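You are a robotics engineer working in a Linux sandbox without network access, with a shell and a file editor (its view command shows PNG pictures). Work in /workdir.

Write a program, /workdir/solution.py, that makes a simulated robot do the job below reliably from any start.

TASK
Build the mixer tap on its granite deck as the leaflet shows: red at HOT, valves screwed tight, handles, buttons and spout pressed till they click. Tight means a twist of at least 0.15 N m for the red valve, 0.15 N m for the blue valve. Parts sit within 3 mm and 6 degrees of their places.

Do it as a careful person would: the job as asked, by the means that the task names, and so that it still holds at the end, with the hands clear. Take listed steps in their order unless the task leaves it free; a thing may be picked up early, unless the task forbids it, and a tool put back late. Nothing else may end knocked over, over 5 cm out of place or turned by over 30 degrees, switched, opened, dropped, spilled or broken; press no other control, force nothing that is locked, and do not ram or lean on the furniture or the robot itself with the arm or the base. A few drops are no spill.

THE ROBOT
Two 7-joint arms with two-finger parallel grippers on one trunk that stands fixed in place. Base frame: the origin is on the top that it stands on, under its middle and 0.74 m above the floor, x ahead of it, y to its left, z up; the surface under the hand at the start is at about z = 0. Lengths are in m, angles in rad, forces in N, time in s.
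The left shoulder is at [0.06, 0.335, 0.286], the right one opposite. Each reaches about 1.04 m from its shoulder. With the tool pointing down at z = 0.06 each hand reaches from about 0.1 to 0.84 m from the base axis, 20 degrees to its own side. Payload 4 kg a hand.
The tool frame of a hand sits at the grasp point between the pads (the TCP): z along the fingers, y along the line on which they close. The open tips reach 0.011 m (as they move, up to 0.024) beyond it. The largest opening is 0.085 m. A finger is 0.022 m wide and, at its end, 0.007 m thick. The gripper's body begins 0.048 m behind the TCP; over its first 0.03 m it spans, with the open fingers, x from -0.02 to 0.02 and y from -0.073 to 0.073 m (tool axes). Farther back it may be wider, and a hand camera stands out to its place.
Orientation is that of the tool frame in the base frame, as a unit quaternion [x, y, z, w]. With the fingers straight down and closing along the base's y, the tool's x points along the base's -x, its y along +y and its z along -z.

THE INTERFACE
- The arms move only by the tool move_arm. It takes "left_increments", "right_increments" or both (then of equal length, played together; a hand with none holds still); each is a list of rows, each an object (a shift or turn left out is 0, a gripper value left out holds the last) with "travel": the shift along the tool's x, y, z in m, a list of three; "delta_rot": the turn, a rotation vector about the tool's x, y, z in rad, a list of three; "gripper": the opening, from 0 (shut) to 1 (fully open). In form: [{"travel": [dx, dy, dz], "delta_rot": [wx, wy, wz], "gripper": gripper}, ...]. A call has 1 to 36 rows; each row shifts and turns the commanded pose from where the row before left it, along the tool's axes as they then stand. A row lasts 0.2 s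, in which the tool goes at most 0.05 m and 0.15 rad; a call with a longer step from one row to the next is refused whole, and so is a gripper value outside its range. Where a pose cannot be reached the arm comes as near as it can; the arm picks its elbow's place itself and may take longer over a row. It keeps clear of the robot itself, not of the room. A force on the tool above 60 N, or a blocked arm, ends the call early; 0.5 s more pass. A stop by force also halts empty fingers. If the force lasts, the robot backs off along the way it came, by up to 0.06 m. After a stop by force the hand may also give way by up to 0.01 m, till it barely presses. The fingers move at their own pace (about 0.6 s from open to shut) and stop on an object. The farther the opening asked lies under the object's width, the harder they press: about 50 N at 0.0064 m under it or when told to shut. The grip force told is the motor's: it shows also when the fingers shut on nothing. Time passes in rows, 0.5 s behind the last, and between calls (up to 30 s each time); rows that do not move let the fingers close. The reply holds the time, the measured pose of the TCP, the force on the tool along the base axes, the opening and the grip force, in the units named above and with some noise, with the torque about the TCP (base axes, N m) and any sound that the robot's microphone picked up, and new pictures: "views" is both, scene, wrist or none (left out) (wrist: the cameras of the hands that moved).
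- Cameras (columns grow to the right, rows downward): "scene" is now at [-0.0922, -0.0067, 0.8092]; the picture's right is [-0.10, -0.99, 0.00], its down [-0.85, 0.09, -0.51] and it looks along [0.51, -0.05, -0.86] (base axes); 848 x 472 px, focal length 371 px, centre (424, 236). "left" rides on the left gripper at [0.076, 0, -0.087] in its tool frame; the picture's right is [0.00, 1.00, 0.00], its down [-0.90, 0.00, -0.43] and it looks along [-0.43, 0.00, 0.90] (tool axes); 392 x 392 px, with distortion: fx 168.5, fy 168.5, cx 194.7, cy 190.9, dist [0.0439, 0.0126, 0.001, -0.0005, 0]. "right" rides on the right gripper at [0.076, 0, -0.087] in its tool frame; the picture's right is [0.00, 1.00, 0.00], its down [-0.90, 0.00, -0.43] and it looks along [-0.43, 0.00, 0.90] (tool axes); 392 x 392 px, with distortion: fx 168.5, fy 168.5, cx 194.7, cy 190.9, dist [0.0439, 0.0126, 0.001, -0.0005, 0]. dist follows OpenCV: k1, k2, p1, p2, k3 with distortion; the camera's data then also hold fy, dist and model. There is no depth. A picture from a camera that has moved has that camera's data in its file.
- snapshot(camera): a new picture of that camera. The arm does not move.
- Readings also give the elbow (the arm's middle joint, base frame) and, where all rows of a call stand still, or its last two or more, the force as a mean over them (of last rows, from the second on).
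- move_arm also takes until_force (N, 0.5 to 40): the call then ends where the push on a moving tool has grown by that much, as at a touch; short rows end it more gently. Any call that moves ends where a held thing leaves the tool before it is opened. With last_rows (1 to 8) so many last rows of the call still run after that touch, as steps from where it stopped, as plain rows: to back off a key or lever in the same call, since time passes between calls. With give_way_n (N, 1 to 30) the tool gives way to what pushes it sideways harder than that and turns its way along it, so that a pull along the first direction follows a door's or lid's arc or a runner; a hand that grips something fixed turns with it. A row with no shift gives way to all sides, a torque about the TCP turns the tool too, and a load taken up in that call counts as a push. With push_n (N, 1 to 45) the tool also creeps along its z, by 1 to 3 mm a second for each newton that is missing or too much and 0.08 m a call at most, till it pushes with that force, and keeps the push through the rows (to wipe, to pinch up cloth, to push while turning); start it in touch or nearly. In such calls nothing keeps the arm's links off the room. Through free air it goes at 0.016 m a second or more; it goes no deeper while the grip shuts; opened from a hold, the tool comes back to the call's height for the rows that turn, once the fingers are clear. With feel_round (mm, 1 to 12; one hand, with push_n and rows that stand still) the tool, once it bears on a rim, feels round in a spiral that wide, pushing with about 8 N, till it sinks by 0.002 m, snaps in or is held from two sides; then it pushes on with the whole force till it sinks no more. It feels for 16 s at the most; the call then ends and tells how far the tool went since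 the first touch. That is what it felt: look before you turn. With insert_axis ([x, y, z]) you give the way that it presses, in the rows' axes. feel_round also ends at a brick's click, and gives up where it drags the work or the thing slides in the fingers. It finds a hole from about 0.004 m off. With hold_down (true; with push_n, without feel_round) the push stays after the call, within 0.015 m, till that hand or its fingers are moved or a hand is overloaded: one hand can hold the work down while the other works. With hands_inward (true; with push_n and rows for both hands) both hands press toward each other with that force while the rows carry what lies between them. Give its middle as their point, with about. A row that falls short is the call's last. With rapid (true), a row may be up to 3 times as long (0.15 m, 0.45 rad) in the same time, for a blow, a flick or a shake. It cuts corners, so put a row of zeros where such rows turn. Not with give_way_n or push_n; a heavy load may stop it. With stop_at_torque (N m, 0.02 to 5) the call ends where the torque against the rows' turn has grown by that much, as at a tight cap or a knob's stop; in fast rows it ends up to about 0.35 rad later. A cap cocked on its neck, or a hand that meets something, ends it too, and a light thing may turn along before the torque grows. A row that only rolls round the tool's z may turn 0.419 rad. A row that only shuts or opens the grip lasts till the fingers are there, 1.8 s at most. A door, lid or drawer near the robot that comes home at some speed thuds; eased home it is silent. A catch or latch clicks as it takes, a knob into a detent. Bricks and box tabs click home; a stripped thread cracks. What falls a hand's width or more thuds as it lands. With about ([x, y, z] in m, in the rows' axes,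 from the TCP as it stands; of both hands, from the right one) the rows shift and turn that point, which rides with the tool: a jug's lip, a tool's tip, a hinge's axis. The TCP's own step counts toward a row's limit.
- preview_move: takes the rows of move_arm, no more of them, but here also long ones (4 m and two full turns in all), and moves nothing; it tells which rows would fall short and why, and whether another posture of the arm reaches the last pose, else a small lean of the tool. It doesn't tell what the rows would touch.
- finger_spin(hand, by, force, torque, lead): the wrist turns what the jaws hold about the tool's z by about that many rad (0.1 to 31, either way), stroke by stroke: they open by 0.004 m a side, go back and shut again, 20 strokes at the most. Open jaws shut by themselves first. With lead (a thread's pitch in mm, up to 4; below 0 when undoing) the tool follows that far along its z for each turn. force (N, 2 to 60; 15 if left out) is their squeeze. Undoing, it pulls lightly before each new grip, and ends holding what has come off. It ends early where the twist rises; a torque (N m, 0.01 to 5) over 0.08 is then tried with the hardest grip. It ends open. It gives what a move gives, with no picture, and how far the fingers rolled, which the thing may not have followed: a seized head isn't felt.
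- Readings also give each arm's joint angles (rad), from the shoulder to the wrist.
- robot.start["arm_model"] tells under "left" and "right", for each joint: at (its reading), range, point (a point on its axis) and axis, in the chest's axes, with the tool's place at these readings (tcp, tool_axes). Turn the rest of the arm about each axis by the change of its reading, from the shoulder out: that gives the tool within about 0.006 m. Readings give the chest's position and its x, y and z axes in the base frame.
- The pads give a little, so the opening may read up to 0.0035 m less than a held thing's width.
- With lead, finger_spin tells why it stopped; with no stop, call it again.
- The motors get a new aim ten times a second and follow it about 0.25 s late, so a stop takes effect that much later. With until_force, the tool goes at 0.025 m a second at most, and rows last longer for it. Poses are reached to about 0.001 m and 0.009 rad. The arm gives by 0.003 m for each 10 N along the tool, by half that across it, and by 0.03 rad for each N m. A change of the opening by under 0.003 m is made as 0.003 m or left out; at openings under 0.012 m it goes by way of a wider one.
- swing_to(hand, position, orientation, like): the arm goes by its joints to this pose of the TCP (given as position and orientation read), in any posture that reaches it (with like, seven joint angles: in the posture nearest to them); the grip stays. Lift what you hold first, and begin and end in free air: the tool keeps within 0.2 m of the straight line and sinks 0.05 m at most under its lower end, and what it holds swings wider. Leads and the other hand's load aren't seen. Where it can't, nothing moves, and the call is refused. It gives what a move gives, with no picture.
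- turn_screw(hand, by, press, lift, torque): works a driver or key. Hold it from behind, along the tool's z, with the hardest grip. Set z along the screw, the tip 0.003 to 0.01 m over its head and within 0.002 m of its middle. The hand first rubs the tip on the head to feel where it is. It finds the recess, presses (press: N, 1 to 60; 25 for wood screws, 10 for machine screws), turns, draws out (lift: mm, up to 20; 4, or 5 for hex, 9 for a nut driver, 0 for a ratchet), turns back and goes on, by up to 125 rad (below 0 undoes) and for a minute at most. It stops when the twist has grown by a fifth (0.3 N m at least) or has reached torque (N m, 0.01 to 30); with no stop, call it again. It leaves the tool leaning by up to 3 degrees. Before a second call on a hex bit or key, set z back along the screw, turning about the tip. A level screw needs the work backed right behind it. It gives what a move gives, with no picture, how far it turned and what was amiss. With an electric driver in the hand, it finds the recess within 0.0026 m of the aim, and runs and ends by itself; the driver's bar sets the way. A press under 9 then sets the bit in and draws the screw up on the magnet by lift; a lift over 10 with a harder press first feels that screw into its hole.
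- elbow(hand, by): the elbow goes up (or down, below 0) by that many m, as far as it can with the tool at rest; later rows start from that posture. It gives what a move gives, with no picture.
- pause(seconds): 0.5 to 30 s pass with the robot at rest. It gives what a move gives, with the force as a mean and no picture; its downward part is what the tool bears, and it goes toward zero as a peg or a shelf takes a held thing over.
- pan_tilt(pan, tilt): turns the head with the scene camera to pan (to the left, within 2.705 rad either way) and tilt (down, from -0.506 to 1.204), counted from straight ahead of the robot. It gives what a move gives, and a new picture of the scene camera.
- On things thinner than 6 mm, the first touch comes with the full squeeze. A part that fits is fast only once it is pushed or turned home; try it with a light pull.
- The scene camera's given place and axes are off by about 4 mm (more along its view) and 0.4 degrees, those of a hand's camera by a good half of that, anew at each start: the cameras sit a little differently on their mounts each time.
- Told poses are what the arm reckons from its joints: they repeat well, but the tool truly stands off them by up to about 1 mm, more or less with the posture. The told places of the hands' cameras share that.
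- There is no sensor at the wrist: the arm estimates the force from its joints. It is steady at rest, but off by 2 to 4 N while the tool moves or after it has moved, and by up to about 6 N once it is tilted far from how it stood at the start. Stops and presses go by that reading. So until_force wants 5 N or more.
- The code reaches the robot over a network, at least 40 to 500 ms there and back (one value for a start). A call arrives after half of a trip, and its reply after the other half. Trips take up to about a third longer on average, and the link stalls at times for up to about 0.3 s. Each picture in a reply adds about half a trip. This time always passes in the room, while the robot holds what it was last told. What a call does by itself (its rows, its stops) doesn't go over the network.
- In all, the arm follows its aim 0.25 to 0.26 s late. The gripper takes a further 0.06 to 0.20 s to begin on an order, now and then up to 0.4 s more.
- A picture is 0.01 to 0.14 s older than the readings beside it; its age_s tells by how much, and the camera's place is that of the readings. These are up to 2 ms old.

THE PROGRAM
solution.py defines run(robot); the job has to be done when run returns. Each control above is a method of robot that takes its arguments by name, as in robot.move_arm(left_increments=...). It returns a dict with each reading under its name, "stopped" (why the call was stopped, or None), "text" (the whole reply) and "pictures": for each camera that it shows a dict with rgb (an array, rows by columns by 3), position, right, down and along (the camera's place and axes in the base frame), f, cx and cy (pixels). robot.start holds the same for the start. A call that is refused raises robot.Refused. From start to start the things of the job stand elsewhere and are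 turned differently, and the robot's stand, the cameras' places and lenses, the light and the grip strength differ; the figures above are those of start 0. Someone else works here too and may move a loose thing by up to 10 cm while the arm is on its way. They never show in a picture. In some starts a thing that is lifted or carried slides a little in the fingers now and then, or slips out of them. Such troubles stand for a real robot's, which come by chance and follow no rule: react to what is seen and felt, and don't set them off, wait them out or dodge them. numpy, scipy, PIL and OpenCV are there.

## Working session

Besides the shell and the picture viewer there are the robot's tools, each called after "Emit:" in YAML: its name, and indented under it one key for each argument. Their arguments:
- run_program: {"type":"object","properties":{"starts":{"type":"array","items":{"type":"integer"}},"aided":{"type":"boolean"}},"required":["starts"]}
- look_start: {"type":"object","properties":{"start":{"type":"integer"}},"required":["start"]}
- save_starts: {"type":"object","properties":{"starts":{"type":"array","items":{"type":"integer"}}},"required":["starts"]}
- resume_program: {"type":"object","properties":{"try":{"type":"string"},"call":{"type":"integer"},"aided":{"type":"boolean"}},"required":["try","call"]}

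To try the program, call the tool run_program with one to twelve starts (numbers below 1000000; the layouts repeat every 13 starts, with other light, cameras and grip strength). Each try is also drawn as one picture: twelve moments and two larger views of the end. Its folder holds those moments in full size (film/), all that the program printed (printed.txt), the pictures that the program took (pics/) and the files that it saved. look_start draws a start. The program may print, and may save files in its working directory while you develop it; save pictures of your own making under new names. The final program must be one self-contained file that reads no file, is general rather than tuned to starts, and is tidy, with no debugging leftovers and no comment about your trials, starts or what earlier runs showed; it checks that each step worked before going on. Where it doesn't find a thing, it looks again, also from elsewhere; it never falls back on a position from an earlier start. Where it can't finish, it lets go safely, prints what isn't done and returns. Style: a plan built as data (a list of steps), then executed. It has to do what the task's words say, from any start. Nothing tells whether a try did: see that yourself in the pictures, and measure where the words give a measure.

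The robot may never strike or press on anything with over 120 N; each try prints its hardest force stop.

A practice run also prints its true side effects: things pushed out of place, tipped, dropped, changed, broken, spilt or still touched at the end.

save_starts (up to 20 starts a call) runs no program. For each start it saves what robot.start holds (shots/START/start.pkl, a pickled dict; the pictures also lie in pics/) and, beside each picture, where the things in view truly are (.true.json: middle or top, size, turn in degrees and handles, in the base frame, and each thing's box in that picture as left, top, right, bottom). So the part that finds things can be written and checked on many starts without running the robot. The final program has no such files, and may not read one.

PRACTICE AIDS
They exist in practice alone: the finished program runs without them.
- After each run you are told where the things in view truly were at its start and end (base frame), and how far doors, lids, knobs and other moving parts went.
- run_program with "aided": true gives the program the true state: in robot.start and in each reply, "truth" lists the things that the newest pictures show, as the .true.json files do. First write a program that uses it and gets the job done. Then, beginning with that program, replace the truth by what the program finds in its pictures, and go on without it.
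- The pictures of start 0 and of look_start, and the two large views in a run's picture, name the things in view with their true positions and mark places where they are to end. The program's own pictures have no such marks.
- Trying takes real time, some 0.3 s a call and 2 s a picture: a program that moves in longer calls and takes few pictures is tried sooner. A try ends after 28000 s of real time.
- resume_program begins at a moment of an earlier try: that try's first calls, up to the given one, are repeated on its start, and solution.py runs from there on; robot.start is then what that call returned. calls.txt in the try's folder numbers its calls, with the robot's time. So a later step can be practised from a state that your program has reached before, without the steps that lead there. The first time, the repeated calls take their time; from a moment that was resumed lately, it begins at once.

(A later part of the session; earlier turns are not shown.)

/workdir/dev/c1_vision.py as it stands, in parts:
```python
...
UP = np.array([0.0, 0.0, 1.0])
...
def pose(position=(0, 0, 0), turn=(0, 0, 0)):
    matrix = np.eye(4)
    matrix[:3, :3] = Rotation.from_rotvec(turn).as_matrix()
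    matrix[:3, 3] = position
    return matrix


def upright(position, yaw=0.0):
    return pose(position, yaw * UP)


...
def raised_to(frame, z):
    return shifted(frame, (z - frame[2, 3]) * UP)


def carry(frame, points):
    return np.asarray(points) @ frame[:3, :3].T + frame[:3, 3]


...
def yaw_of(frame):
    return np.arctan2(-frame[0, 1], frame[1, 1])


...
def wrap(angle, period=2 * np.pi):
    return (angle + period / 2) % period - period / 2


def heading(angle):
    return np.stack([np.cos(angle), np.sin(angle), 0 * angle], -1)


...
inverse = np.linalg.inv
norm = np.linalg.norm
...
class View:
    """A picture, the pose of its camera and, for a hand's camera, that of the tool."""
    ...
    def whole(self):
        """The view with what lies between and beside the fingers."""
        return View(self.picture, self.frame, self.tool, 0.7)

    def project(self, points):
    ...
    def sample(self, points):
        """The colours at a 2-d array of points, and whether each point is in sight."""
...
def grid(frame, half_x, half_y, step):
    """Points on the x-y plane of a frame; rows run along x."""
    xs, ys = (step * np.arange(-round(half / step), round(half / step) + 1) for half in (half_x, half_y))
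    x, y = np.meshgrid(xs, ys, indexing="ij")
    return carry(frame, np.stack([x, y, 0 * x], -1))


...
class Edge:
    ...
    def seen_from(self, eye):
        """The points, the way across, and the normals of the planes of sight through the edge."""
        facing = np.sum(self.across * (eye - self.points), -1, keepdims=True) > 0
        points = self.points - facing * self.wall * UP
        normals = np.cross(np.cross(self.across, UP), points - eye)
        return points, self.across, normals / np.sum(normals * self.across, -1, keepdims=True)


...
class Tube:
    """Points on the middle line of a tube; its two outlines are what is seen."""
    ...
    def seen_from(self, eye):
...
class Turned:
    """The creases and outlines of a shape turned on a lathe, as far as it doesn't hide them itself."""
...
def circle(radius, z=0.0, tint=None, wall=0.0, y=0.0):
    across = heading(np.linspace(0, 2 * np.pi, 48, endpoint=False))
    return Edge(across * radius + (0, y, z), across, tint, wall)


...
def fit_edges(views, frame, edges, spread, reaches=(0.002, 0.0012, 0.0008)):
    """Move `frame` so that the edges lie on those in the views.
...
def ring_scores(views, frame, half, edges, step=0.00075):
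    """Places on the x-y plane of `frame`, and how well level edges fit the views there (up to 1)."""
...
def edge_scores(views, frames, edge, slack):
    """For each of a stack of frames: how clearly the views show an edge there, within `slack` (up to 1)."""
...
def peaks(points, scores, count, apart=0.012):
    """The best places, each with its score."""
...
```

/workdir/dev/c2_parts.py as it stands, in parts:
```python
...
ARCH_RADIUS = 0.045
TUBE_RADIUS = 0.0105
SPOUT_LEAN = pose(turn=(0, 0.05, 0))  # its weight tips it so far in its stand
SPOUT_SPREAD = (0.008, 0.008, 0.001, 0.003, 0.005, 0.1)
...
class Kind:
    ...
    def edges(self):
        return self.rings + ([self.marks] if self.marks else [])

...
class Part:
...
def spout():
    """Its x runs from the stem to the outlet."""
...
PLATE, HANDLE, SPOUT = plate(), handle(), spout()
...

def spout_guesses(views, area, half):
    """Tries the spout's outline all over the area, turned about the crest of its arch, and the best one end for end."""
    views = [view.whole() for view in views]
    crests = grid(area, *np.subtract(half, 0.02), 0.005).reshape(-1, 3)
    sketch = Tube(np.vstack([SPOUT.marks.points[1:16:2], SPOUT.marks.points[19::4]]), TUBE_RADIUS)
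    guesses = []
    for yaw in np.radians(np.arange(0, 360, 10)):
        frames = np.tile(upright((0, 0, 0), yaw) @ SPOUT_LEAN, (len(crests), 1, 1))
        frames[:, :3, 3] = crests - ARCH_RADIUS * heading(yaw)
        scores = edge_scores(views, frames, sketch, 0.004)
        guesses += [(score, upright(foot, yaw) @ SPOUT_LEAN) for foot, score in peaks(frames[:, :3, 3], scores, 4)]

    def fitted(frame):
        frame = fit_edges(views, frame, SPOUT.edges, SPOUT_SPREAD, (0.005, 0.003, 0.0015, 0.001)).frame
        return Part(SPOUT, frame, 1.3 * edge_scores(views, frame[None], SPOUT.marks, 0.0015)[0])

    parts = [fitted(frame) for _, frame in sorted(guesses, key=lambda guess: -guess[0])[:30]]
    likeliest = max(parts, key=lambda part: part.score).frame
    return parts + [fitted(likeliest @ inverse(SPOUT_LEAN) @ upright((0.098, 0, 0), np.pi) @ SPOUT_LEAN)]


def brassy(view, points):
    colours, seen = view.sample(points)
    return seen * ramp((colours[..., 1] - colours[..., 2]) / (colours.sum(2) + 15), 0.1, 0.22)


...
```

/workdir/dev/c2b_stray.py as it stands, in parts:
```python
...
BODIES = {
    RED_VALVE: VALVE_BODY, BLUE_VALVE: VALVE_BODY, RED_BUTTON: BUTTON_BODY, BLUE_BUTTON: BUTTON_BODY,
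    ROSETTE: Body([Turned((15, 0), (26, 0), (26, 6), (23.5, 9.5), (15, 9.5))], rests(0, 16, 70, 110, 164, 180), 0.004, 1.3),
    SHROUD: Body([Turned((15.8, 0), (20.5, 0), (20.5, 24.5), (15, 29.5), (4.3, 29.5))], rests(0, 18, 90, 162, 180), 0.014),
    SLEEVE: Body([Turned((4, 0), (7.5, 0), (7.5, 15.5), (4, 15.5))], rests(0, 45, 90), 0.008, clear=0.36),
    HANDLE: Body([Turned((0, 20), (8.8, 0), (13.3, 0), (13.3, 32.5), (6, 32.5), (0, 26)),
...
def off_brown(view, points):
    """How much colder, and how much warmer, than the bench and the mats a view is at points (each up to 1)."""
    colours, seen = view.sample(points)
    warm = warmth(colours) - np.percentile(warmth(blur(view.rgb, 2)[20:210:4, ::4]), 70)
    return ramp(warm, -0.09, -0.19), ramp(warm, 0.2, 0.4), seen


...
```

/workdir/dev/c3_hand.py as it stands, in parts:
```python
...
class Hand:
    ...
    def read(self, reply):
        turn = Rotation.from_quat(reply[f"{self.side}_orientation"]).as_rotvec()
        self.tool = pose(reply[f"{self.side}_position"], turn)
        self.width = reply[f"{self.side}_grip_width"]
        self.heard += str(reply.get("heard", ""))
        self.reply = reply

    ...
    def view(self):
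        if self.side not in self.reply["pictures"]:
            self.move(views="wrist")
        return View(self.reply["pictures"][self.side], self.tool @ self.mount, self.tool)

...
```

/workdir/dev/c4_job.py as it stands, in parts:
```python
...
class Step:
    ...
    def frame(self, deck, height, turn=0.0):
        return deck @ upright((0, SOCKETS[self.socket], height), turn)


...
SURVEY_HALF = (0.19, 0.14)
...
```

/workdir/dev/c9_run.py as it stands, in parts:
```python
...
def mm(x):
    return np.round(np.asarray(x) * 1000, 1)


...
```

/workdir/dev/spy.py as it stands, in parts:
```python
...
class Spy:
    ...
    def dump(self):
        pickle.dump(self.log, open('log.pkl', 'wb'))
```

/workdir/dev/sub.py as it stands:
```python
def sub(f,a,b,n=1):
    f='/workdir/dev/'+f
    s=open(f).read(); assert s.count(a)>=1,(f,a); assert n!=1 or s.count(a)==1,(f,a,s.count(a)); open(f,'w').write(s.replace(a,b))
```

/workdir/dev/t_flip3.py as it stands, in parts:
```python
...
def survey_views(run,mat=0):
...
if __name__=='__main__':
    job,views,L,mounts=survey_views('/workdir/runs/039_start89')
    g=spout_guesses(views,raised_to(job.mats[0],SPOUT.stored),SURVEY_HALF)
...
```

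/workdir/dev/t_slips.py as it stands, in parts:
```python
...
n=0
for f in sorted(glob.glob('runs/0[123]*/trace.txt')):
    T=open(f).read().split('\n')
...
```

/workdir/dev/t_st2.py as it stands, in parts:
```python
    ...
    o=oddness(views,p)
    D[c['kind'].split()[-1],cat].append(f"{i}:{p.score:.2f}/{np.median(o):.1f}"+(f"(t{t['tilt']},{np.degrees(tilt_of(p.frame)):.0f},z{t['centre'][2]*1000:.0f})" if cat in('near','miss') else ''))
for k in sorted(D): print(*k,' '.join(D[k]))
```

View /workdir/v/f89.png

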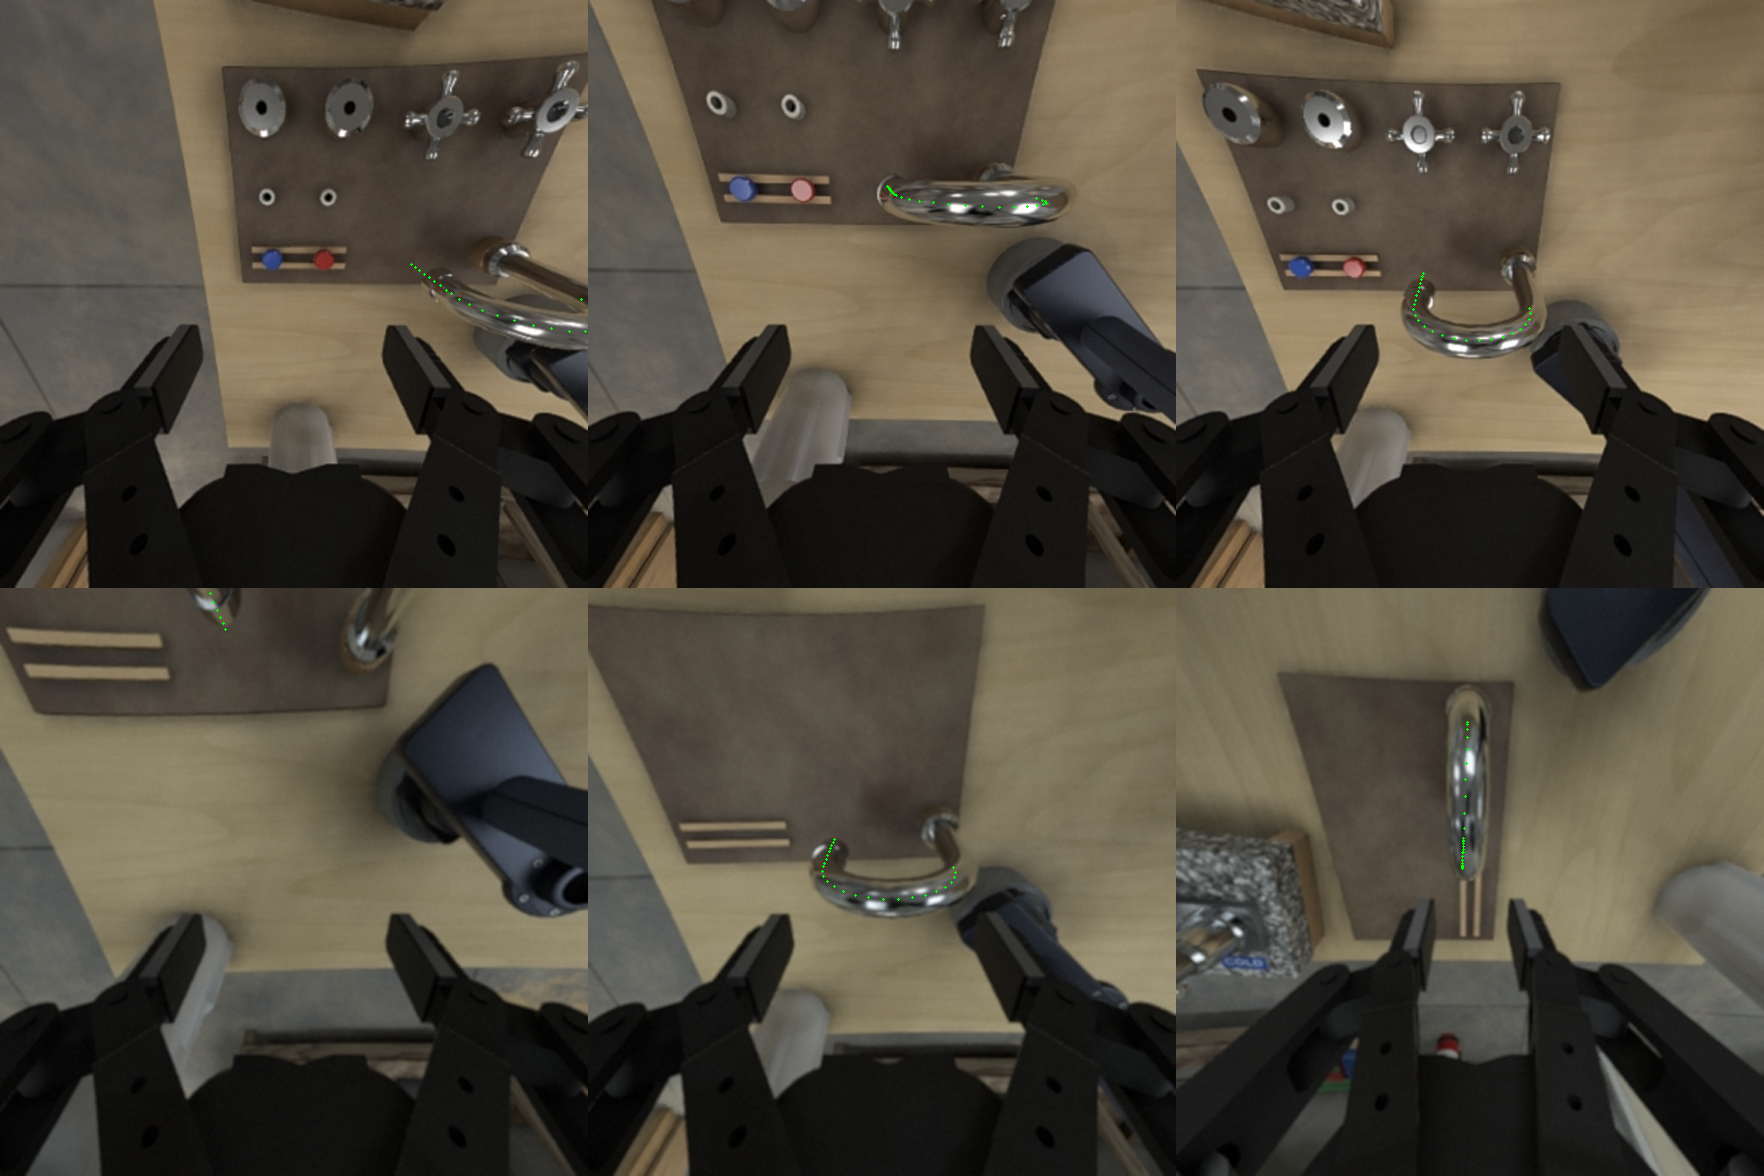

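```bash
cd /workdir/dev; cat > t_flip4.py <<'E'
from t_flip3 import *
job,views,L,mounts=survey_views('/workdir/runs/039_start89')
g=spout_guesses(views,raised_to(job.mats[0],SPOUT.stored),SURVEY_HALF)
wv=[v.whole() for v in views]
fl=BODIES[SPOUT].edges[2]
f=g[-1].frame@inverse(SPOUT_LEAN) @ upright((0.098, 0, 0), np.pi) @ SPOUT_LEAN
print([t for t in L[0]['read'].get('truth',[]) if 'spout' in t['name']], mm(f[:3,3]),mm(g[0].frame[:3,3]))
for fr in (f,g[0].frame,g[-1].frame):
    for v in wv:
        print([round(float(edge_scores([v],fr[None],Tube(SPOUT.marks.points[a:b],TUBE_RADIUS),0.0015)[0]),2) for a,b in ((0,8),(8,16),(16,28),(28,40),(40,52))],end=' ')
    print()
ims=[]
for v in wv:
    c=v.project(carry(f,(0.045,0,0.09))); x0,y0=np.int32(np.clip(c-75,0,392-150))
    im=cv2.resize(np.uint8(v.rgb[y0:y0+150,x0:x0+150]),None,fx=4,fy=4,interpolation=cv2.INTER_CUBIC)
    for fr,c in ((f,(255,0,0)),):
        for e in (SPOUT.marks,fl):
            for x,y in (v.project(carry(fr,e.seen_from(carry(inverse(fr),v.eye))[0]))-(x0,y0)+0.5)*4: cv2.circle(im,(int(x),int(y)),1,c,-1)
    ims.append(im)
cv2.imwrite('/workdir/v/f89b.png',np.hstack(ims)[...,::-1])
E
python3 t_flip4.py
```

```text
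[{'name': 'tall spout collar', 'centre': [0.577, -0.348, 0.024], 'size': [0.042, 0.042, 0.03], 'yaw': 133.0, 'tilt': 0, 'foot_top_z': [0.009, 0.039]}, {'name': 'spout bush', 'centre': [0.551, -0.422, 0.014], 'size': [0.037, 0.037, 0.01], 'yaw': 133.0, 'tilt': 0, 'foot_top_z': [0.009, 0.019]}] [126.9 -18.2  11.1] [124.  -15.    9.9]
[0.46, 0.45, -0.09, 0.44, 0.4] [0.35, 0.2, 0.37, 0.58, 0.53] [0.29, 0.06, 0.45, 0.82, 0.6] 
[0.19, 0.03, -0.1, 0.48, 0.47] [0.12, 0.14, 0.02, 0.33, 0.7] [0.4, 0.18, 0.33, 0.79, 0.7] 
[0.0, -0.02, 0.58, 0.41, 0.05] [0.14, 0.13, 0.47, 0.61, 0.33] [0.01, 0.52, 0.82, 0.84, 0.53] 
```

View /workdir/v/f89b.png

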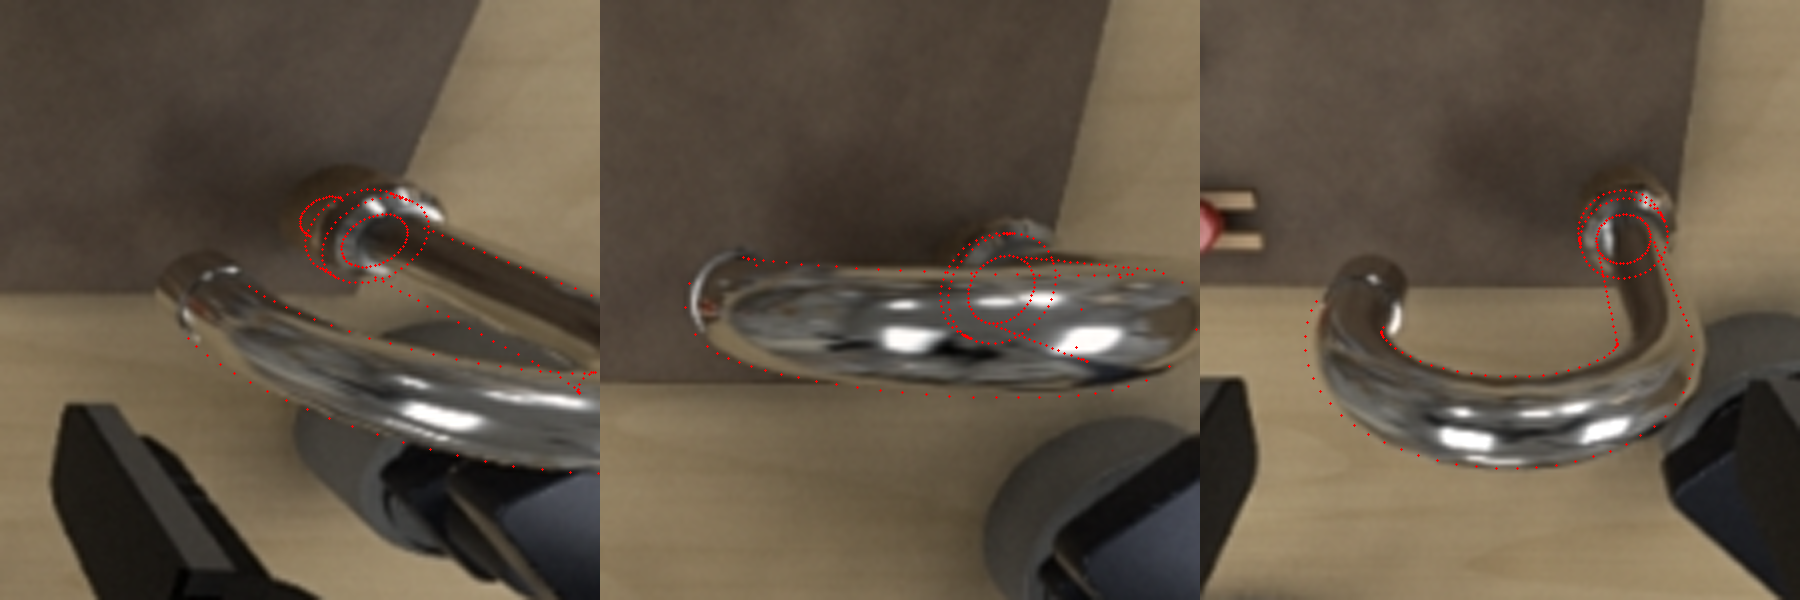

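```bash
cd /workdir/dev; cat > mkflip.py <<'E'
from t_flip3 import *
out={}
for run in sorted(glob.glob('/workdir/runs/0[23]*')):
    b=os.path.basename(run)
    try:
        tr=open(run+'/trace.txt').read()
        if '\nfound' not in tr or int(b[:3])<26: continue
        job,views,L,mounts=survey_views(run)
        if len(views)<3: continue
        out[b]=(job.mats[0],[(v.picture,v.frame,v.tool) for v in views])
    except Exception as e: print(b,repr(e)[:60])
pickle.dump(out,open('flip.pkl','wb')); print(len(out),list(out))
E
python3 mkflip.py
```

```text
48 ['027_start26', '027_start28', '027_start31', '027_start37', '028_start39', '028_start40', '028_start41', '028_start42', '028_start43', '028_start44', '028_start50', '031_start52', '031_start53', '031_start54', '031_start55', '031_start57', '031_start59', '031_start60', '032_start61', '032_start62', '032_start64', '032_start65', '032_start66', '032_start67', '032_start68', '032_start70', '032_start72', '033_start73', '033_start74', '033_start75', '033_start76', '033_start77', '033_start78', '034_start79', '034_start80', '034_start81', '034_start82', '034_start83', '034_start85', '034_start86', '039_start88', '039_start89', '039_start90', '039_start91', '039_start92', '039_start93', '039_start94', '039_start95']
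```

```bash
cd /workdir/dev; cat > t_flip5.py <<'E'
from off import *
D=pickle.load(open('flip.pkl','rb'))
res={}
for b,(mat,vs) in D.items():
    views=[View(*v).whole() for v in vs]
    g=spout_guesses(views,raised_to(mat,SPOUT.stored),SURVEY_HALF)
    res[b]=[(p.frame,p.score) for p in g]
pickle.dump(res,open('flip_g.pkl','wb'))
E
time python3 t_flip5.py
cat > t_flip6.py <<'E'
from off import *
D=pickle.load(open('flip.pkl','rb')); G=pickle.load(open('flip_g.pkl','rb'))
cands={'17@29':[circle(.017,.029)],'17@26':[circle(.017,.026)],'17@23':[circle(.017,.023)],'16@26':[circle(.016,.026)],'18@23':[circle(.018,.023)],'14@29':[circle(.014,.029)],'17@19':[circle(.017,.019)],'17@12':[circle(.017,.012)],'17@0':[circle(.017,.0)],'19@0':[circle(.019,.0)]}
R={k:[] for k in cands}
for b,(mat,vs) in D.items():
    views=[View(*v).whole() for v in vs]
    f=max(G[b],key=lambda g:g[1])[0]
    o=f@inverse(SPOUT_LEAN) @ upright((0.098, 0, 0), np.pi) @ SPOUT_LEAN
    if abs(wrap(yaw_of(f)-yaw_of(mat)))>1: f,o=o,f
    for k,e in cands.items():
        r=[]
        for fr in (f,o):
            p,s=next(peaks(*ring_scores(views,upright((*fr[:2,3],SPOUT.stored),yaw_of(fr)),(0.03,0.03),e),1))
            pts,sc=ring_scores(views,upright((*fr[:2,3],SPOUT.stored),yaw_of(fr)),(0.034,0.034),e)
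            near=norm(pts[...,:2]-fr[:2,3],axis=2)<0.012
            p,s=next(peaks(pts,np.where(near,sc,-1),1))
            r+=[s,*mm(carry(inverse(fr),p)[:2])]
        R[k].append(r)
for k,r in R.items():
    r=np.array(r); d=r[:,0]-r[:,3]
    print(k,'true',np.percentile(r[:,0],[0,10,50]),'false',np.percentile(r[:,3],[50,90,100]),'diff',np.sort(d)[:4],'xy',np.median(r[:,1:3],0),r[:,1:3].std(0))
E
python3 t_flip6.py
```

```text
17@29 true [0.17 0.22 0.27] false [0.16 0.19 0.2 ] diff [-0.01  0.03  0.03  0.05] xy [ 1.5  -1.15] [1.17 1.55]
17@26 true [0.16 0.21 0.25] false [0.15 0.19 0.21] diff [-0.01  0.01  0.03  0.04] xy [ 0.8 -0.8] [2.04 2.27]
17@23 true [0.14 0.19 0.23] false [0.13 0.18 0.21] diff [-0.01 -0.01  0.01  0.02] xy [ 0.8 -0.7] [2.35 3.61]
16@26 true [0.15 0.18 0.24] false [0.14 0.17 0.2 ] diff [0.02 0.02 0.03 0.04] xy [ 1.5 -1.5] [1.51 2.28]
18@23 true [0.15 0.18 0.23] false [0.16 0.2  0.22] diff [-0.03 -0.02 -0.01 -0.  ] xy [ 1.55 -0.75] [2.25 2.85]
14@29 true [0.15 0.18 0.22] false [0.12 0.15 0.17] diff [0.04 0.04 0.04 0.05] xy [ 3.8 -3. ] [3.42 3.13]
17@19 true [0.15 0.18 0.23] false [0.1  0.13 0.14] diff [0.06 0.06 0.06 0.06] xy [0.  0.8] [2.39 3.52]
17@12 true [0.15 0.17 0.22] false [0.11 0.14 0.15] diff [0.01 0.02 0.02 0.05] xy [-4.5  3. ] [3.13 2.88]
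17@0 true [0.09 0.12 0.16] false [0.12 0.16 0.18] diff [-0.06 -0.04 -0.03 -0.03] xy [-4.85  0.  ] [4.15 6.65]
19@0 true [0.09 0.15 0.19] false [0.09 0.14 0.18] diff [0.   0.01 0.02 0.02] xy [ 0.   -0.35] [3.05 5.79]
real	4m38.331s
user	4m35.149s
sys	0m33.016s
```

```bash
cd /workdir/dev; cat > t_flip7.py <<'E'
from off import *
D=pickle.load(open('flip.pkl','rb')); G=pickle.load(open('flip_g.pkl','rb'))
rows=[]
for b,(mat,vs) in D.items():
    views=[View(*v).whole() for v in vs]
    f=max(G[b],key=lambda g:g[1])[0]
    o=f@inverse(SPOUT_LEAN) @ upright((0.098, 0, 0), np.pi) @ SPOUT_LEAN
    if abs(wrap(yaw_of(f)-yaw_of(mat)))>1: f,o=o,f
    r=[]
    for fr in (f,o):
        pts=grid(fr@pose(0.029*UP),0.016,0.016,0.001)
        cs=[off_brown(v,pts) for v in views]
        c=[np.mean(x[0]) for x in cs]
        tex=[np.log(np.maximum(v.sample(pts)[0].mean(2),0)+10).std() for v in views]
        r+=[min(c),np.median(c),min(tex),np.median(tex)]
    rows.append(r); print(b[4:],np.array(r),round(max(g[1] for g in G[b]),2),mm(carry(inverse(mat),f[:3,3])[:2]),round(np.degrees(wrap(yaw_of(f)-yaw_of(mat))))) if r[0]<0.2 or r[4]>0.1 else None
r=np.array(rows)
for k in range(4): print(k,np.percentile(r[:,k],[0,10,50]),np.percentile(r[:,k+4],[50,90,100]),np.sort(r[:,k]-r[:,k+4])[:4])
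E
python3 t_flip7.py
```

```text
0 [0.25 0.33 0.38] [0.   0.   0.01] [0.25 0.31 0.32 0.33]
1 [0.33 0.4  0.44] [0.11 0.2  0.31] [0.1  0.12 0.17 0.19]
2 [0.27 0.28 0.31] [0.05 0.07 0.07] [0.2  0.22 0.22 0.22]
3 [0.29 0.31 0.36] [0.11 0.13 0.14] [0.15 0.19 0.19 0.2 ]
```

```bash
cd /workdir/dev; cat > t_flip8.py <<'E'
from off import *
D=pickle.load(open('flip.pkl','rb')); G=pickle.load(open('flip_g.pkl','rb'))
def flange(views,fr):
    pts=grid(fr@pose(0.029*UP),0.016,0.016,0.001)
    return min(np.mean(off_brown(v,pts)[0]) for v in views)
rows=[]
for b,(mat,vs) in D.items():
    views=[View(*v).whole() for v in vs]
    gs=sorted(G[b],key=lambda g:-g[1])
    ok=[g for g in gs if flange(views,g[0])>0.12]
    f,s=ok[0]
    r=[s]
    for sp in (0.02,0.04):
        fr=f
        for _ in range(2): fr=fit_edges(views,fr,SPOUT.edges,(0.008,0.008,0.001,sp,0.005,0.1),(0.005,0.003,0.0015,0.001)).frame
        r+=[1.3*edge_scores(views,fr[None],SPOUT.marks,0.0015)[0],fr[2,1]*100]
    rows.append(r)
    if r[0]<0.68 or abs(r[4])>2.5: print(b[4:],np.array(r),mm(carry(inverse(mat),fr[:3,3])[:2]),round(np.degrees(wrap(yaw_of(fr)-yaw_of(mat)))), 'others',np.array([g[1] for g in ok if norm((g[0]-f)[:3,3])>0.02][:2]))
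r=np.array(rows); print(np.percentile(r,[0,10,50,90,100],axis=0))
E
python3 t_flip8.py
```

```text
start50 [ 0.48  0.45 11.09  0.51 12.71] [-132.2   82.8] -4 others [0.38 0.34]
start53 [0.73 0.72 2.84 0.72 2.84] [-126.8   60.5] 1 others [0.39 0.39]
start67 [0.85 0.87 2.5  0.87 2.57] [-122.8   60.6] -1 others [0.36]
start76 [0.61 0.61 0.57 0.61 0.54] [-120.5   61. ] 0 others [0.37 0.27]
start88 [0.84 0.82 2.02 0.81 2.88] [-129.    54.2] -2 others [0.38]
start89 [0.48 0.68 2.56 0.57 9.45] [-123.4   77.5] -3 others [0.38 0.27]
start91 [0.82 0.81 3.63 0.81 3.77] [-129.7   60.4] 1 others [0.21 0.18]
[[ 0.48  0.45 -0.9   0.51 -0.9 ]
 [ 0.69  0.69 -0.19  0.69 -0.13]
 [ 0.8   0.81  0.56  0.81  0.61]
 [ 0.87  0.87  2.49  0.87  2.65]
 [ 0.91  0.91 11.09  0.91 12.71]]
```

```bash
cd /workdir/dev; cat > t_flip9.py <<'E'
from off import *
D=pickle.load(open('flip.pkl','rb')); G=pickle.load(open('flip_g.pkl','rb'))
def flange(views,fr):
    pts=grid(fr@pose(0.029*UP),0.016,0.016,0.001)
    return min(np.mean(off_brown(v,pts)[0]) for v in views)
FL=BODIES[SPOUT].edges[2]
FL2=Turned((0,19),(17,19),(17,27),(15,29),(10.5,29))
for b,(mat,vs) in D.items():
    if int(b.split('start')[1])%13 not in (11,2): continue
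    views=[View(*v).whole() for v in vs]
    gs=sorted(G[b],key=lambda g:-g[1])
    ok=[g for g in gs if flange(views,g[0])>0.12]
    f,s=ok[0]
    def d(fr): return f"{1.3*edge_scores(views,fr[None],SPOUT.marks,0.0015)[0]:.2f} {flange(views,fr):.2f} {mm(carry(inverse(mat),fr[:3,3])[:2])} {round(np.degrees(wrap(yaw_of(fr)-yaw_of(mat))))}"
    out=[d(f)]
    # brute force round it
    frames=np.array([f@inverse(SPOUT_LEAN)@upright((x+0.045,y,0),t)@pose((-0.045,0,0))@SPOUT_LEAN for x in np.arange(-6,7)*.001 for y in np.arange(-8,9)*.001 for t in np.arange(-6,7)*.025])
    sc=edge_scores(views,frames,SPOUT.marks,0.0015); fb=frames[sc.argmax()]; out.append(d(fb))
    out.append(d(fit_edges(views,fb,SPOUT.edges,SPOUT_SPREAD,(0.002,0.0012)).frame))
    out.append(d(fit_edges(views,f,SPOUT.edges+[FL2],SPOUT_SPREAD,(0.005,0.003,0.0015,0.001)).frame))
    print(b[4:],' | '.join(out))
E
python3 t_flip9.py
```

```text
start28 0.89 0.41 [-122.2   60. ] 0 | 0.89 0.41 [-122.2   60. ] 0 | 0.89 0.41 [-122.3   60.2] 0 | 0.88 0.41 [-122.3   59.7] 0
start37 0.76 0.36 [-127.1   57.4] 0 | 0.76 0.36 [-127.1   57.4] 0 | 0.75 0.36 [-127.2   57.5] 0 | 0.76 0.35 [-127.7   57.8] 0
start41 0.84 0.41 [-113.   66.] 0 | 0.87 0.42 [-112.   66.] 0 | 0.84 0.41 [-113.1   66. ] 0 | 0.82 0.40 [-113.7   66.2] 0
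start50 0.48 0.25 [-132.2   69.7] -6 | 0.68 0.38 [-132.9   61.2] -1 | 0.70 0.38 [-132.6   60.2] 0 | 0.43 0.21 [-134.2   71.3] -7
start54 0.89 0.38 [-125.8   63. ] 0 | 0.89 0.38 [-125.8   63. ] 0 | 0.90 0.38 [-125.8   63.1] 0 | 0.89 0.37 [-126.6   63.2] 0
start67 0.85 0.33 [-122.1   58.2] -2 | 0.85 0.33 [-122.1   58.2] -2 | 0.83 0.33 [-122.3   58.6] -2 | 0.85 0.33 [-123.8   56.4] 0
start76 0.61 0.37 [-120.4   60.9] 0 | 0.65 0.37 [-119.4   60.9] 0 | 0.61 0.37 [-120.5   61. ] 0 | 0.61 0.38 [-119.7   59.4] 0
start80 0.86 0.39 [-128.4   63.3] 0 | 0.86 0.39 [-128.4   63.3] 0 | 0.85 0.40 [-128.3   63. ] 0 | 0.86 0.39 [-128.6   62.9] 0
start89 0.48 0.31 [-122.3   67.2] -5 | 0.70 0.39 [-124.8   61. ] -1 | 0.68 0.38 [-124.9   60.2] 0 | 0.58 0.33 [-125.8   65.7] -3
start93 0.74 0.38 [-116.9   56.3] 0 | 0.78 0.39 [-115.9   56.3] 0 | 0.74 0.38 [-116.9   56.4] 0 | 0.74 0.37 [-117.1   56.5] 0
```

```bash
cd /workdir/dev; mkdir -p bak9 && cp c*.py bak9/; cat > ed3.py <<'E'
from sub import sub
s=open('/workdir/dev/c2_parts.py').read()
a=s.index('def spout_guesses'); b=s.index('def brassy')
s=s[:a]+'''def spout_at(crest, yaw):
    """The frame of a standing spout, from the point under the crest of its arch."""
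    return upright(crest - ARCH_RADIUS * heading(yaw), yaw) @ SPOUT_LEAN


def spout_near(views, frame):
    """The pose that fits the views best among those close to that of a standing spout."""
    crests = grid(upright(frame[:3, 3] + ARCH_RADIUS * heading(yaw_of(frame))), 0.008, 0.008, 0.002).reshape(-1, 3)
    frames = np.array([spout_at(crest, yaw_of(frame) + turn) for crest in crests for turn in np.linspace(-0.16, 0.16, 9)])
    return frames[edge_scores(views, frames, SPOUT.marks, 0.002).argmax()]


def shows_flange(views, frames):
    """Whether all views show chrome at the flange of a spout at each frame. This tells its stem from its outlet."""
    square = grid(pose(0.029 * UP), 0.016, 0.016, 0.002).reshape(-1, 3)
    points = np.array([carry(frame, square) for frame in frames])
    return np.all([np.mean(cold + ~seen, 1) > 0.12 for cold, _, seen in (off_brown(view, points) for view in views)], 0)


def spout_guesses(views, area, half):
    """Tries the spout's outline all over the area, turned about the crest of its arch."""
    views = [view.whole() for view in views]
    crests = grid(area, *np.subtract(half, 0.02), 0.005).reshape(-1, 3)
    outline = Tube(np.vstack([SPOUT.marks.points[1:16:2], SPOUT.marks.points[19::4]]), TUBE_RADIUS)
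    guesses = []
    for yaw in np.radians(np.arange(0, 360, 10)):
        frames = np.tile(spout_at(0, yaw), (len(crests), 1, 1))
        frames[:, :3, 3] += crests
        guesses += [(score, crest, yaw) for crest, score in peaks(crests, edge_scores(views, frames, outline, 0.004), 4)]
    frames = np.array([frame for _, crest, yaw in sorted(guesses, key=lambda guess: -guess[0])
                       for frame in (spout_at(crest, yaw), spout_at(crest + 0.008 * heading(yaw), yaw + np.pi))])
    for frame in frames[shows_flange(views, frames)][:12]:
        frame = fit_edges(views, spout_near(views, frame), SPOUT.edges, SPOUT_SPREAD).frame
        if shows_flange(views, [frame])[0]:
            yield Part(SPOUT, frame, 1.3 * edge_scores(views, frame[None], SPOUT.marks, 0.0015)[0])


'''+s[b:]
open('/workdir/dev/c2_parts.py','w').write(s)
E
python3 ed3.py; cat > t_flip10.py <<'E'
from off import *
D=pickle.load(open('flip.pkl','rb'))
k=int(sys.argv[1]); rows=[]
for b,(mat,vs) in list(D.items())[k::2]:
    views=[View(*v) for v in vs]; t=time.time()
    g=list(spout_guesses(views,raised_to(mat,SPOUT.stored),SURVEY_HALF))
    p=max(g,key=lambda p:p.score); fr=p.frame
    o=max([q.score for q in g if norm((q.frame-fr)[:3,3])>0.02],default=0)
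    print(b[9:],f"{p.score:.2f}",g.index(p),sum(norm((q.frame-fr)[:3,3])<0.003 for q in g),mm(carry(inverse(mat),fr[:3,3])[:2]).round(),round(np.degrees(wrap(yaw_of(fr)-yaw_of(mat)))),f"{o:.2f} {time.time()-t:.0f}s",end=' | ')
E
python3 t_flip10.py 0 > /tmp/a & python3 t_flip10.py 1 > /tmp/b; wait; cat /tmp/a /tmp/b
```

```text
26 0.83 2 3 [-132.   46.] 1 0.23 6s | 31 0.84 3 6 [-125.   61.] 0 0.10 6s | 39 0.79 5 6 [-124.   59.] 1 0.34 6s | 41 0.85 1 5 [-113.   66.] 0 0.09 6s | 43 0.77 1 3 [-119.   62.] 0 0.34 6s | 50 0.71 3 2 [-132.   60.] 0 0.37 6s | 53 0.69 6 2 [-126.   59.] -1 0.39 6s | 55 0.76 1 2 [-121.   53.] -1 0.29 6s | 59 0.79 4 4 [-121.   56.] -1 0.00 6s | 61 0.79 0 3 [-132.   57.] 3 0.42 6s | 64 0.87 9 3 [-128.   71.] -1 0.34 7s | 66 0.73 2 1 [-123.   63.] -2 0.43 7s | 68 0.75 0 4 [-127.   55.] -1 0.34 7s | 72 0.85 0 7 [-121.   68.] -1 0.00 7s | 74 0.83 1 4 [-124.   58.] -1 0.35 7s | 76 0.62 1 3 [-120.   61.] 0 0.33 6s | 78 0.73 0 1 [-129.   60.] 1 0.21 6s | 80 0.85 4 5 [-128.   62.] 0 0.14 7s | 82 0.80 4 2 [-132.   65.] -1 0.38 7s | 85 0.82 0 5 [-118.   67.] -1 0.16 6s | 88 0.89 10 6 [-129.   49.] -2 0.00 6s | 90 0.87 2 3 [-125.   55.] -1 0.40 6s | 92 0.80 2 2 [-135.   59.] 1 0.38 6s | 94 0.69 5 3 [-119.   59.] -1 0.29 7s | 28 0.89 1 6 [-122.   60.] 0 0.00 6s | 37 0.75 6 3 [-127.   58.] 0 0.43 6s | 40 0.68 7 3 [-128.   50.] 1 0.38 6s | 42 0.76 3 3 [-122.   66.] -1 0.37 6s | 44 0.85 3 10 [-112.   68.] 0 0.00 6s | 52 0.75 0 3 [-121.   57.] 1 0.31 6s | 54 0.90 5 7 [-126.   63.] 0 0.15 6s | 57 0.75 0 9 [-126.   60.] 0 0.00 6s | 60 0.90 1 5 [-126.   63.] -1 0.00 6s | 62 0.81 6 5 [-128.   60.] -2 0.00 6s | 65 0.82 0 4 [-130.   61.] 1 0.33 6s | 67 0.85 3 3 [-123.   56.] 0 0.14 6s | 70 0.91 7 6 [-122.   63.] 0 0.17 6s | 73 0.86 3 3 [-121.   60.] -2 0.00 7s | 75 0.80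 0 5 [-118.   73.] -2 0.00 6s | 77 0.77 4 3 [-126.   68.] 0 0.40 6s | 79 0.76 0 1 [-127.   60.] 1 0.43 7s | 81 0.68 0 1 [-124.   62.] -1 0.38 7s | 83 0.78 0 7 [-122.   58.] 0 0.00 6s | 86 0.89 6 6 [-132.   56.] -2 0.00 7s | 89 0.67 0 1 [-125.   60.] 0 0.39 7s | 91 0.81 0 2 [-128.   55.] 1 0.20 7s | 93 0.74 7 4 [-117.   56.] 0 0.16 7s | 95 0.80 0 3 [-127.   66.] -1 0.39 7s | 
```

```bash
cd /workdir/dev; cat > ed3.py <<'E'
s=open('/workdir/dev/c2_parts.py').read()
a=s.index('def spout_at'); b=s.index('def brassy')
s=s[:a]+'''def spout_near(views, frame):
    """The pose that fits the views best among those close to that of a standing spout."""
    crests = grid(upright(frame[:3, 3] + ARCH_RADIUS * heading(yaw_of(frame))), 0.008, 0.008, 0.002).reshape(-1, 3)
    frames = np.array([upright(crest - ARCH_RADIUS * heading(yaw), yaw) @ SPOUT_LEAN
                       for crest in crests for yaw in yaw_of(frame) + np.linspace(-0.16, 0.16, 9)])
    return frames[edge_scores(views, frames, SPOUT.marks, 0.002).argmax()]


def shows_flange(views, feet):
    """Whether all views show chrome at the flange of a spout on each foot. This tells its stem from its outlet."""
    points = feet[:, None] + grid(pose(0.029 * UP), 0.016, 0.016, 0.004).reshape(-1, 3)
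    return np.all([np.mean(cold + ~seen, 1) > 0.12 for cold, _, seen in (off_brown(view, points) for view in views)], 0)


def spout_guesses(views, area, half):
    """Tries the spout's outline, turned all ways, wherever in the area its flange may be."""
    views = [view.whole() for view in views]
    feet = grid(area, *half, 0.004).reshape(-1, 3)
    feet = feet[shows_flange(views, feet)]
    outline = Tube(np.vstack([SPOUT.marks.points[1:16:2], SPOUT.marks.points[19::4]]), TUBE_RADIUS)
    guesses = []
    for yaw in np.radians(np.arange(0, 360, 6)) if len(feet) else ():
        frames = np.tile(upright((0, 0, 0), yaw) @ SPOUT_LEAN, (len(feet), 1, 1))
        frames[:, :3, 3] = feet
        guesses += [(score, foot, yaw) for foot, score in peaks(feet, edge_scores(views, frames, outline, 0.004), 3)]
    for _, foot, yaw in sorted(guesses, key=lambda guess: -guess[0])[:12]:
        frame = fit_edges(views, spout_near(views, upright(foot, yaw)), SPOUT.edges, SPOUT_SPREAD).frame
        if shows_flange(views, frame[None, :3, 3])[0]:
            yield Part(SPOUT, frame, 1.3 * edge_scores(views, frame[None], SPOUT.marks, 0.0015)[0])


'''+s[b:]
open('/workdir/dev/c2_parts.py','w').write(s)
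E
python3 ed3.py; python3 t_flip10.py 0 > /tmp/a & python3 t_flip10.py 1 > /tmp/b; wait; cat /tmp/a /tmp/b
```

```text
26 0.83 8 4 [-132.   46.] 1 0.25 7s | 31 0.84 2 7 [-125.   60.] 0 0.00 6s | 39 0.79 1 5 [-124.   59.] 1 0.24 6s | 41 0.85 1 7 [-113.   66.] 0 0.00 7s | 43 0.77 5 4 [-119.   62.] 0 0.33 8s | 50 0.71 0 3 [-132.   60.] 0 0.39 8s | 53 0.74 1 2 [-127.   56.] 1 0.39 7s | 55 0.76 0 3 [-121.   53.] -1 0.37 7s | 59 0.80 6 6 [-121.   56.] -1 0.21 6s | 61 0.79 2 4 [-132.   57.] 3 0.42 7s | 64 0.86 1 4 [-128.   70.] -1 0.47 7s | 66 0.73 0 2 [-123.   63.] -2 0.39 7s | 68 0.75 0 4 [-127.   55.] -1 0.33 7s | 72 0.85 0 8 [-121.   68.] -1 0.00 5s | 74 0.83 1 4 [-124.   58.] 0 0.34 6s | 76 0.62 1 4 [-120.   61.] 0 0.23 7s | 78 0.73 5 5 [-129.   59.] 1 0.21 6s | 80 0.85 3 8 [-128.   63.] 0 0.00 6s | 82 0.80 1 2 [-132.   65.] 0 0.33 7s | 85 0.82 0 7 [-118.   67.] -1 0.00 6s | 88 0.89 1 4 [-129.   49.] -2 0.00 6s | 90 0.86 0 5 [-125.   55.] -1 0.37 6s | 92 0.80 4 3 [-135.   59.] 1 0.35 7s | 94 0.69 3 3 [-119.   59.] -1 0.39 6s | 28 0.89 0 7 [-122.   60.] 0 0.00 7s | 37 0.75 1 6 [-127.   58.] 0 0.22 8s | 40 0.69 0 3 [-128.   51.] 1 0.33 7s | 42 0.77 5 4 [-122.   66.] -1 0.35 7s | 44 0.85 3 8 [-112.   68.] 0 0.18 7s | 52 0.75 1 4 [-121.   57.] 1 0.32 7s | 54 0.90 10 5 [-126.   63.] 0 0.00 7s | 57 0.75 0 7 [-126.   60.] 0 0.00 6s | 60 0.90 3 5 [-126.   63.] -1 0.00 7s | 62 0.84 3 4 [-128.   61.] -2 0.14 6s | 65 0.82 1 5 [-130.   61.] 1 0.00 7s | 67 0.85 9 6 [-123.   56.] 0 0.00 7s | 70 0.91 4 5 [-122.   63.] 0 0.00 6s | 73 0.86 1 5 [-121.   60.] -2 0.00 6s | 75 0.81 5 7 [-118.   73.] -2 0.00 6s | 77 0.78 3 4 [-126.   68.] 0 0.37 6s | 79 0.76 1 5 [-127.   60.] 1 0.42 7s | 81 0.68 2 2 [-124.   62.] -1 0.31 7s | 83 0.78 11 5 [-122.   58.] 0 0.00 6s | 86 0.89 1 4 [-132.   57.] -2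 0.00 6s | 89 0.68 5 4 [-125.   60.] 0 0.30 6s | 91 0.81 6 5 [-128.   55.] 1 0.00 6s | 93 0.74 3 5 [-117.   56.] 0 0.16 5s | 95 0.81 0 6 [-127.   66.] -1 0.37 7s | 
```

```bash
cd /workdir/dev; cat sub.py; cat t_st2.py | head -40; python3 - <<'E'
import pickle
d=pickle.load(open('/workdir/dev/stud.pkl','rb')); print(type(d),len(d)); x=d[0] if isinstance(d,list) else next(iter(d.items())); print({k:type(v) for k,v in x.items()} if isinstance(x,dict) else [type(v) for v in x])
E
cat mkstud.py
```

```text
def sub(f,a,b,n=1):
    f='/workdir/dev/'+f
    s=open(f).read(); assert s.count(a)>=1,(f,a); assert n!=1 or s.count(a)==1,(f,a,s.count(a)); open(f,'w').write(s.replace(a,b))
exec(open('/workdir/dev/off.py').read())
KINDS={k.name:k for k in list(BODIES)+[PLATE]}
S=pickle.load(open('/workdir/dev/stud.pkl','rb')); R=pickle.load(open('/workdir/dev/stud_res.pkl','rb'))
def warmth(colours): return np.log(np.maximum(colours[..., 0], 0) + 12) - np.log(np.maximum(colours[..., 2], 0) + 12)
def oddness(views,p):
    k=p.kind; r=k.width/2*0.7 if k is not HANDLE else 0.009
    pts=np.vstack([circle(r*s,z).points[::4] for z in np.linspace(0.15,0.85,4)*min(k.height,0.033) for s in (0.5,1)])
    pts=carry(p.frame,pts)[None]; o=[]
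    for v in views:
        col,seen=v.sample(pts); warm=warmth(col)-np.percentile(warmth(blur(v.rgb, 2)[20:210:4, ::4]), 70)
        o.append(np.mean(ramp(warm,-0.09,-0.19)+ramp(warm,0.2,0.4)))
    return np.array(o)
from collections import defaultdict
D=defaultdict(list)
for i,(c,r) in enumerate(zip(S,R)):
    if r is None: continue
    p=Part(KINDS[c['kind']],*r); views=[View(*v).whole() for v in c['views']]
    d=min([norm(p.middle-t['centre']) for t in c['truth']]+[1])
    t=min(c['truth'],key=lambda t:norm(p.middle-t['centre'])) if c['truth'] else None
    cat='true' if d<0.006 and abs(np.degrees(tilt_of(p.frame))-t['tilt'])%170<12 else 'near' if d<0.025 else 'miss' if t and norm((c['spot']-t['centre'])[:2])<0.05 else 'false'
    o=oddness(views,p)
    D[c['kind'].split()[-1],cat].append(f"{i}:{p.score:.2f}/{np.median(o):.1f}"+(f"(t{t['tilt']},{np.degrees(tilt_of(p.frame)):.0f},z{t['centre'][2]*1000:.0f})" if cat in('near','miss') else ''))
for k in sorted(D): print(*k,' '.join(D[k]))
<class 'list'> 117
{'run': <class 'str'>, 'kind': <class 'str'>, 'spot': <class 'numpy.ndarray'>, 'views': <class 'list'>, 'known': <class 'list'>, 'truth': <class 'list'>, 'deck': <class 'numpy.ndarray'>, 'speckle': <class 'numpy.ndarray'>, 'mats': <class 'list'>, 'pics': <class 'list'>, 'head': <class 'dict'>}
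exec(open('/workdir/dev/off.py').read())
import re,glob
KINDS={k.name:k for k in list(BODIES)+[PLATE]}
out=[]
for run in sys.argv[2:]:
    L=pickle.load(open(f'/workdir/runs/{run}/log.pkl','rb'))
    states=sorted(int(f.split('_')[-1][:-4]) for f in glob.glob(f'/workdir/state/{run}_*.pkl'))
    last=offline(f'{run}_{states[-1]}'); mounts={h.side:h.mount for h in last.hands}
    pics=[]; kind=job=None
    for line in open(f'/workdir/runs/{run}/trace.txt'):
        if m:=re.match(r'SAVED at call (\d+)',line): job=offline(f'{run}_{m[1]}')
        if m:=re.match(r'===== (.*) \(',line): kind=KINDS[m[1]]
        if m:=re.search(r' pic(\d+)',line): pics.append(int(m[1]))
        if m:=re.match(r'study \[([^\]]*)\] (\d)',line):
            n=int(m[2]); spot=np.array(m[1].split(),float)/1000
            if n<2: continue
            ls=[L[i] for i in pics[-n:]]
            T={(t['name'],tuple(np.round(t['centre'],2))):t for l in ls for t in l['read']['truth']}
            same=[p for p in job.loose if p.kind is kind]
            taken=max(same,key=lambda part: carry(inverse(job.deck), part.middle)[0]) if same else None
            known=[p for p in job.known() if p is not taken]
            mine=[t for t in T.values() if t['name'].endswith(kind.name) and all(norm(p.middle-t['centre'])>0.006 for p in known)]
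            out.append(dict(run=run,kind=kind.name,spot=spot,views=[(l['pic'],toolf(l)@mounts[l['cam']],toolf(l)) for l in ls],
                known=[(p.kind.name,p.frame) for p in known],truth=mine,deck=job.deck,speckle=job.speckle,mats=job.mats,pics=pics[-n:],head=L[0]['pic']))
print(len(out)); pickle.dump(out,open(sys.argv[1],'wb'))
```

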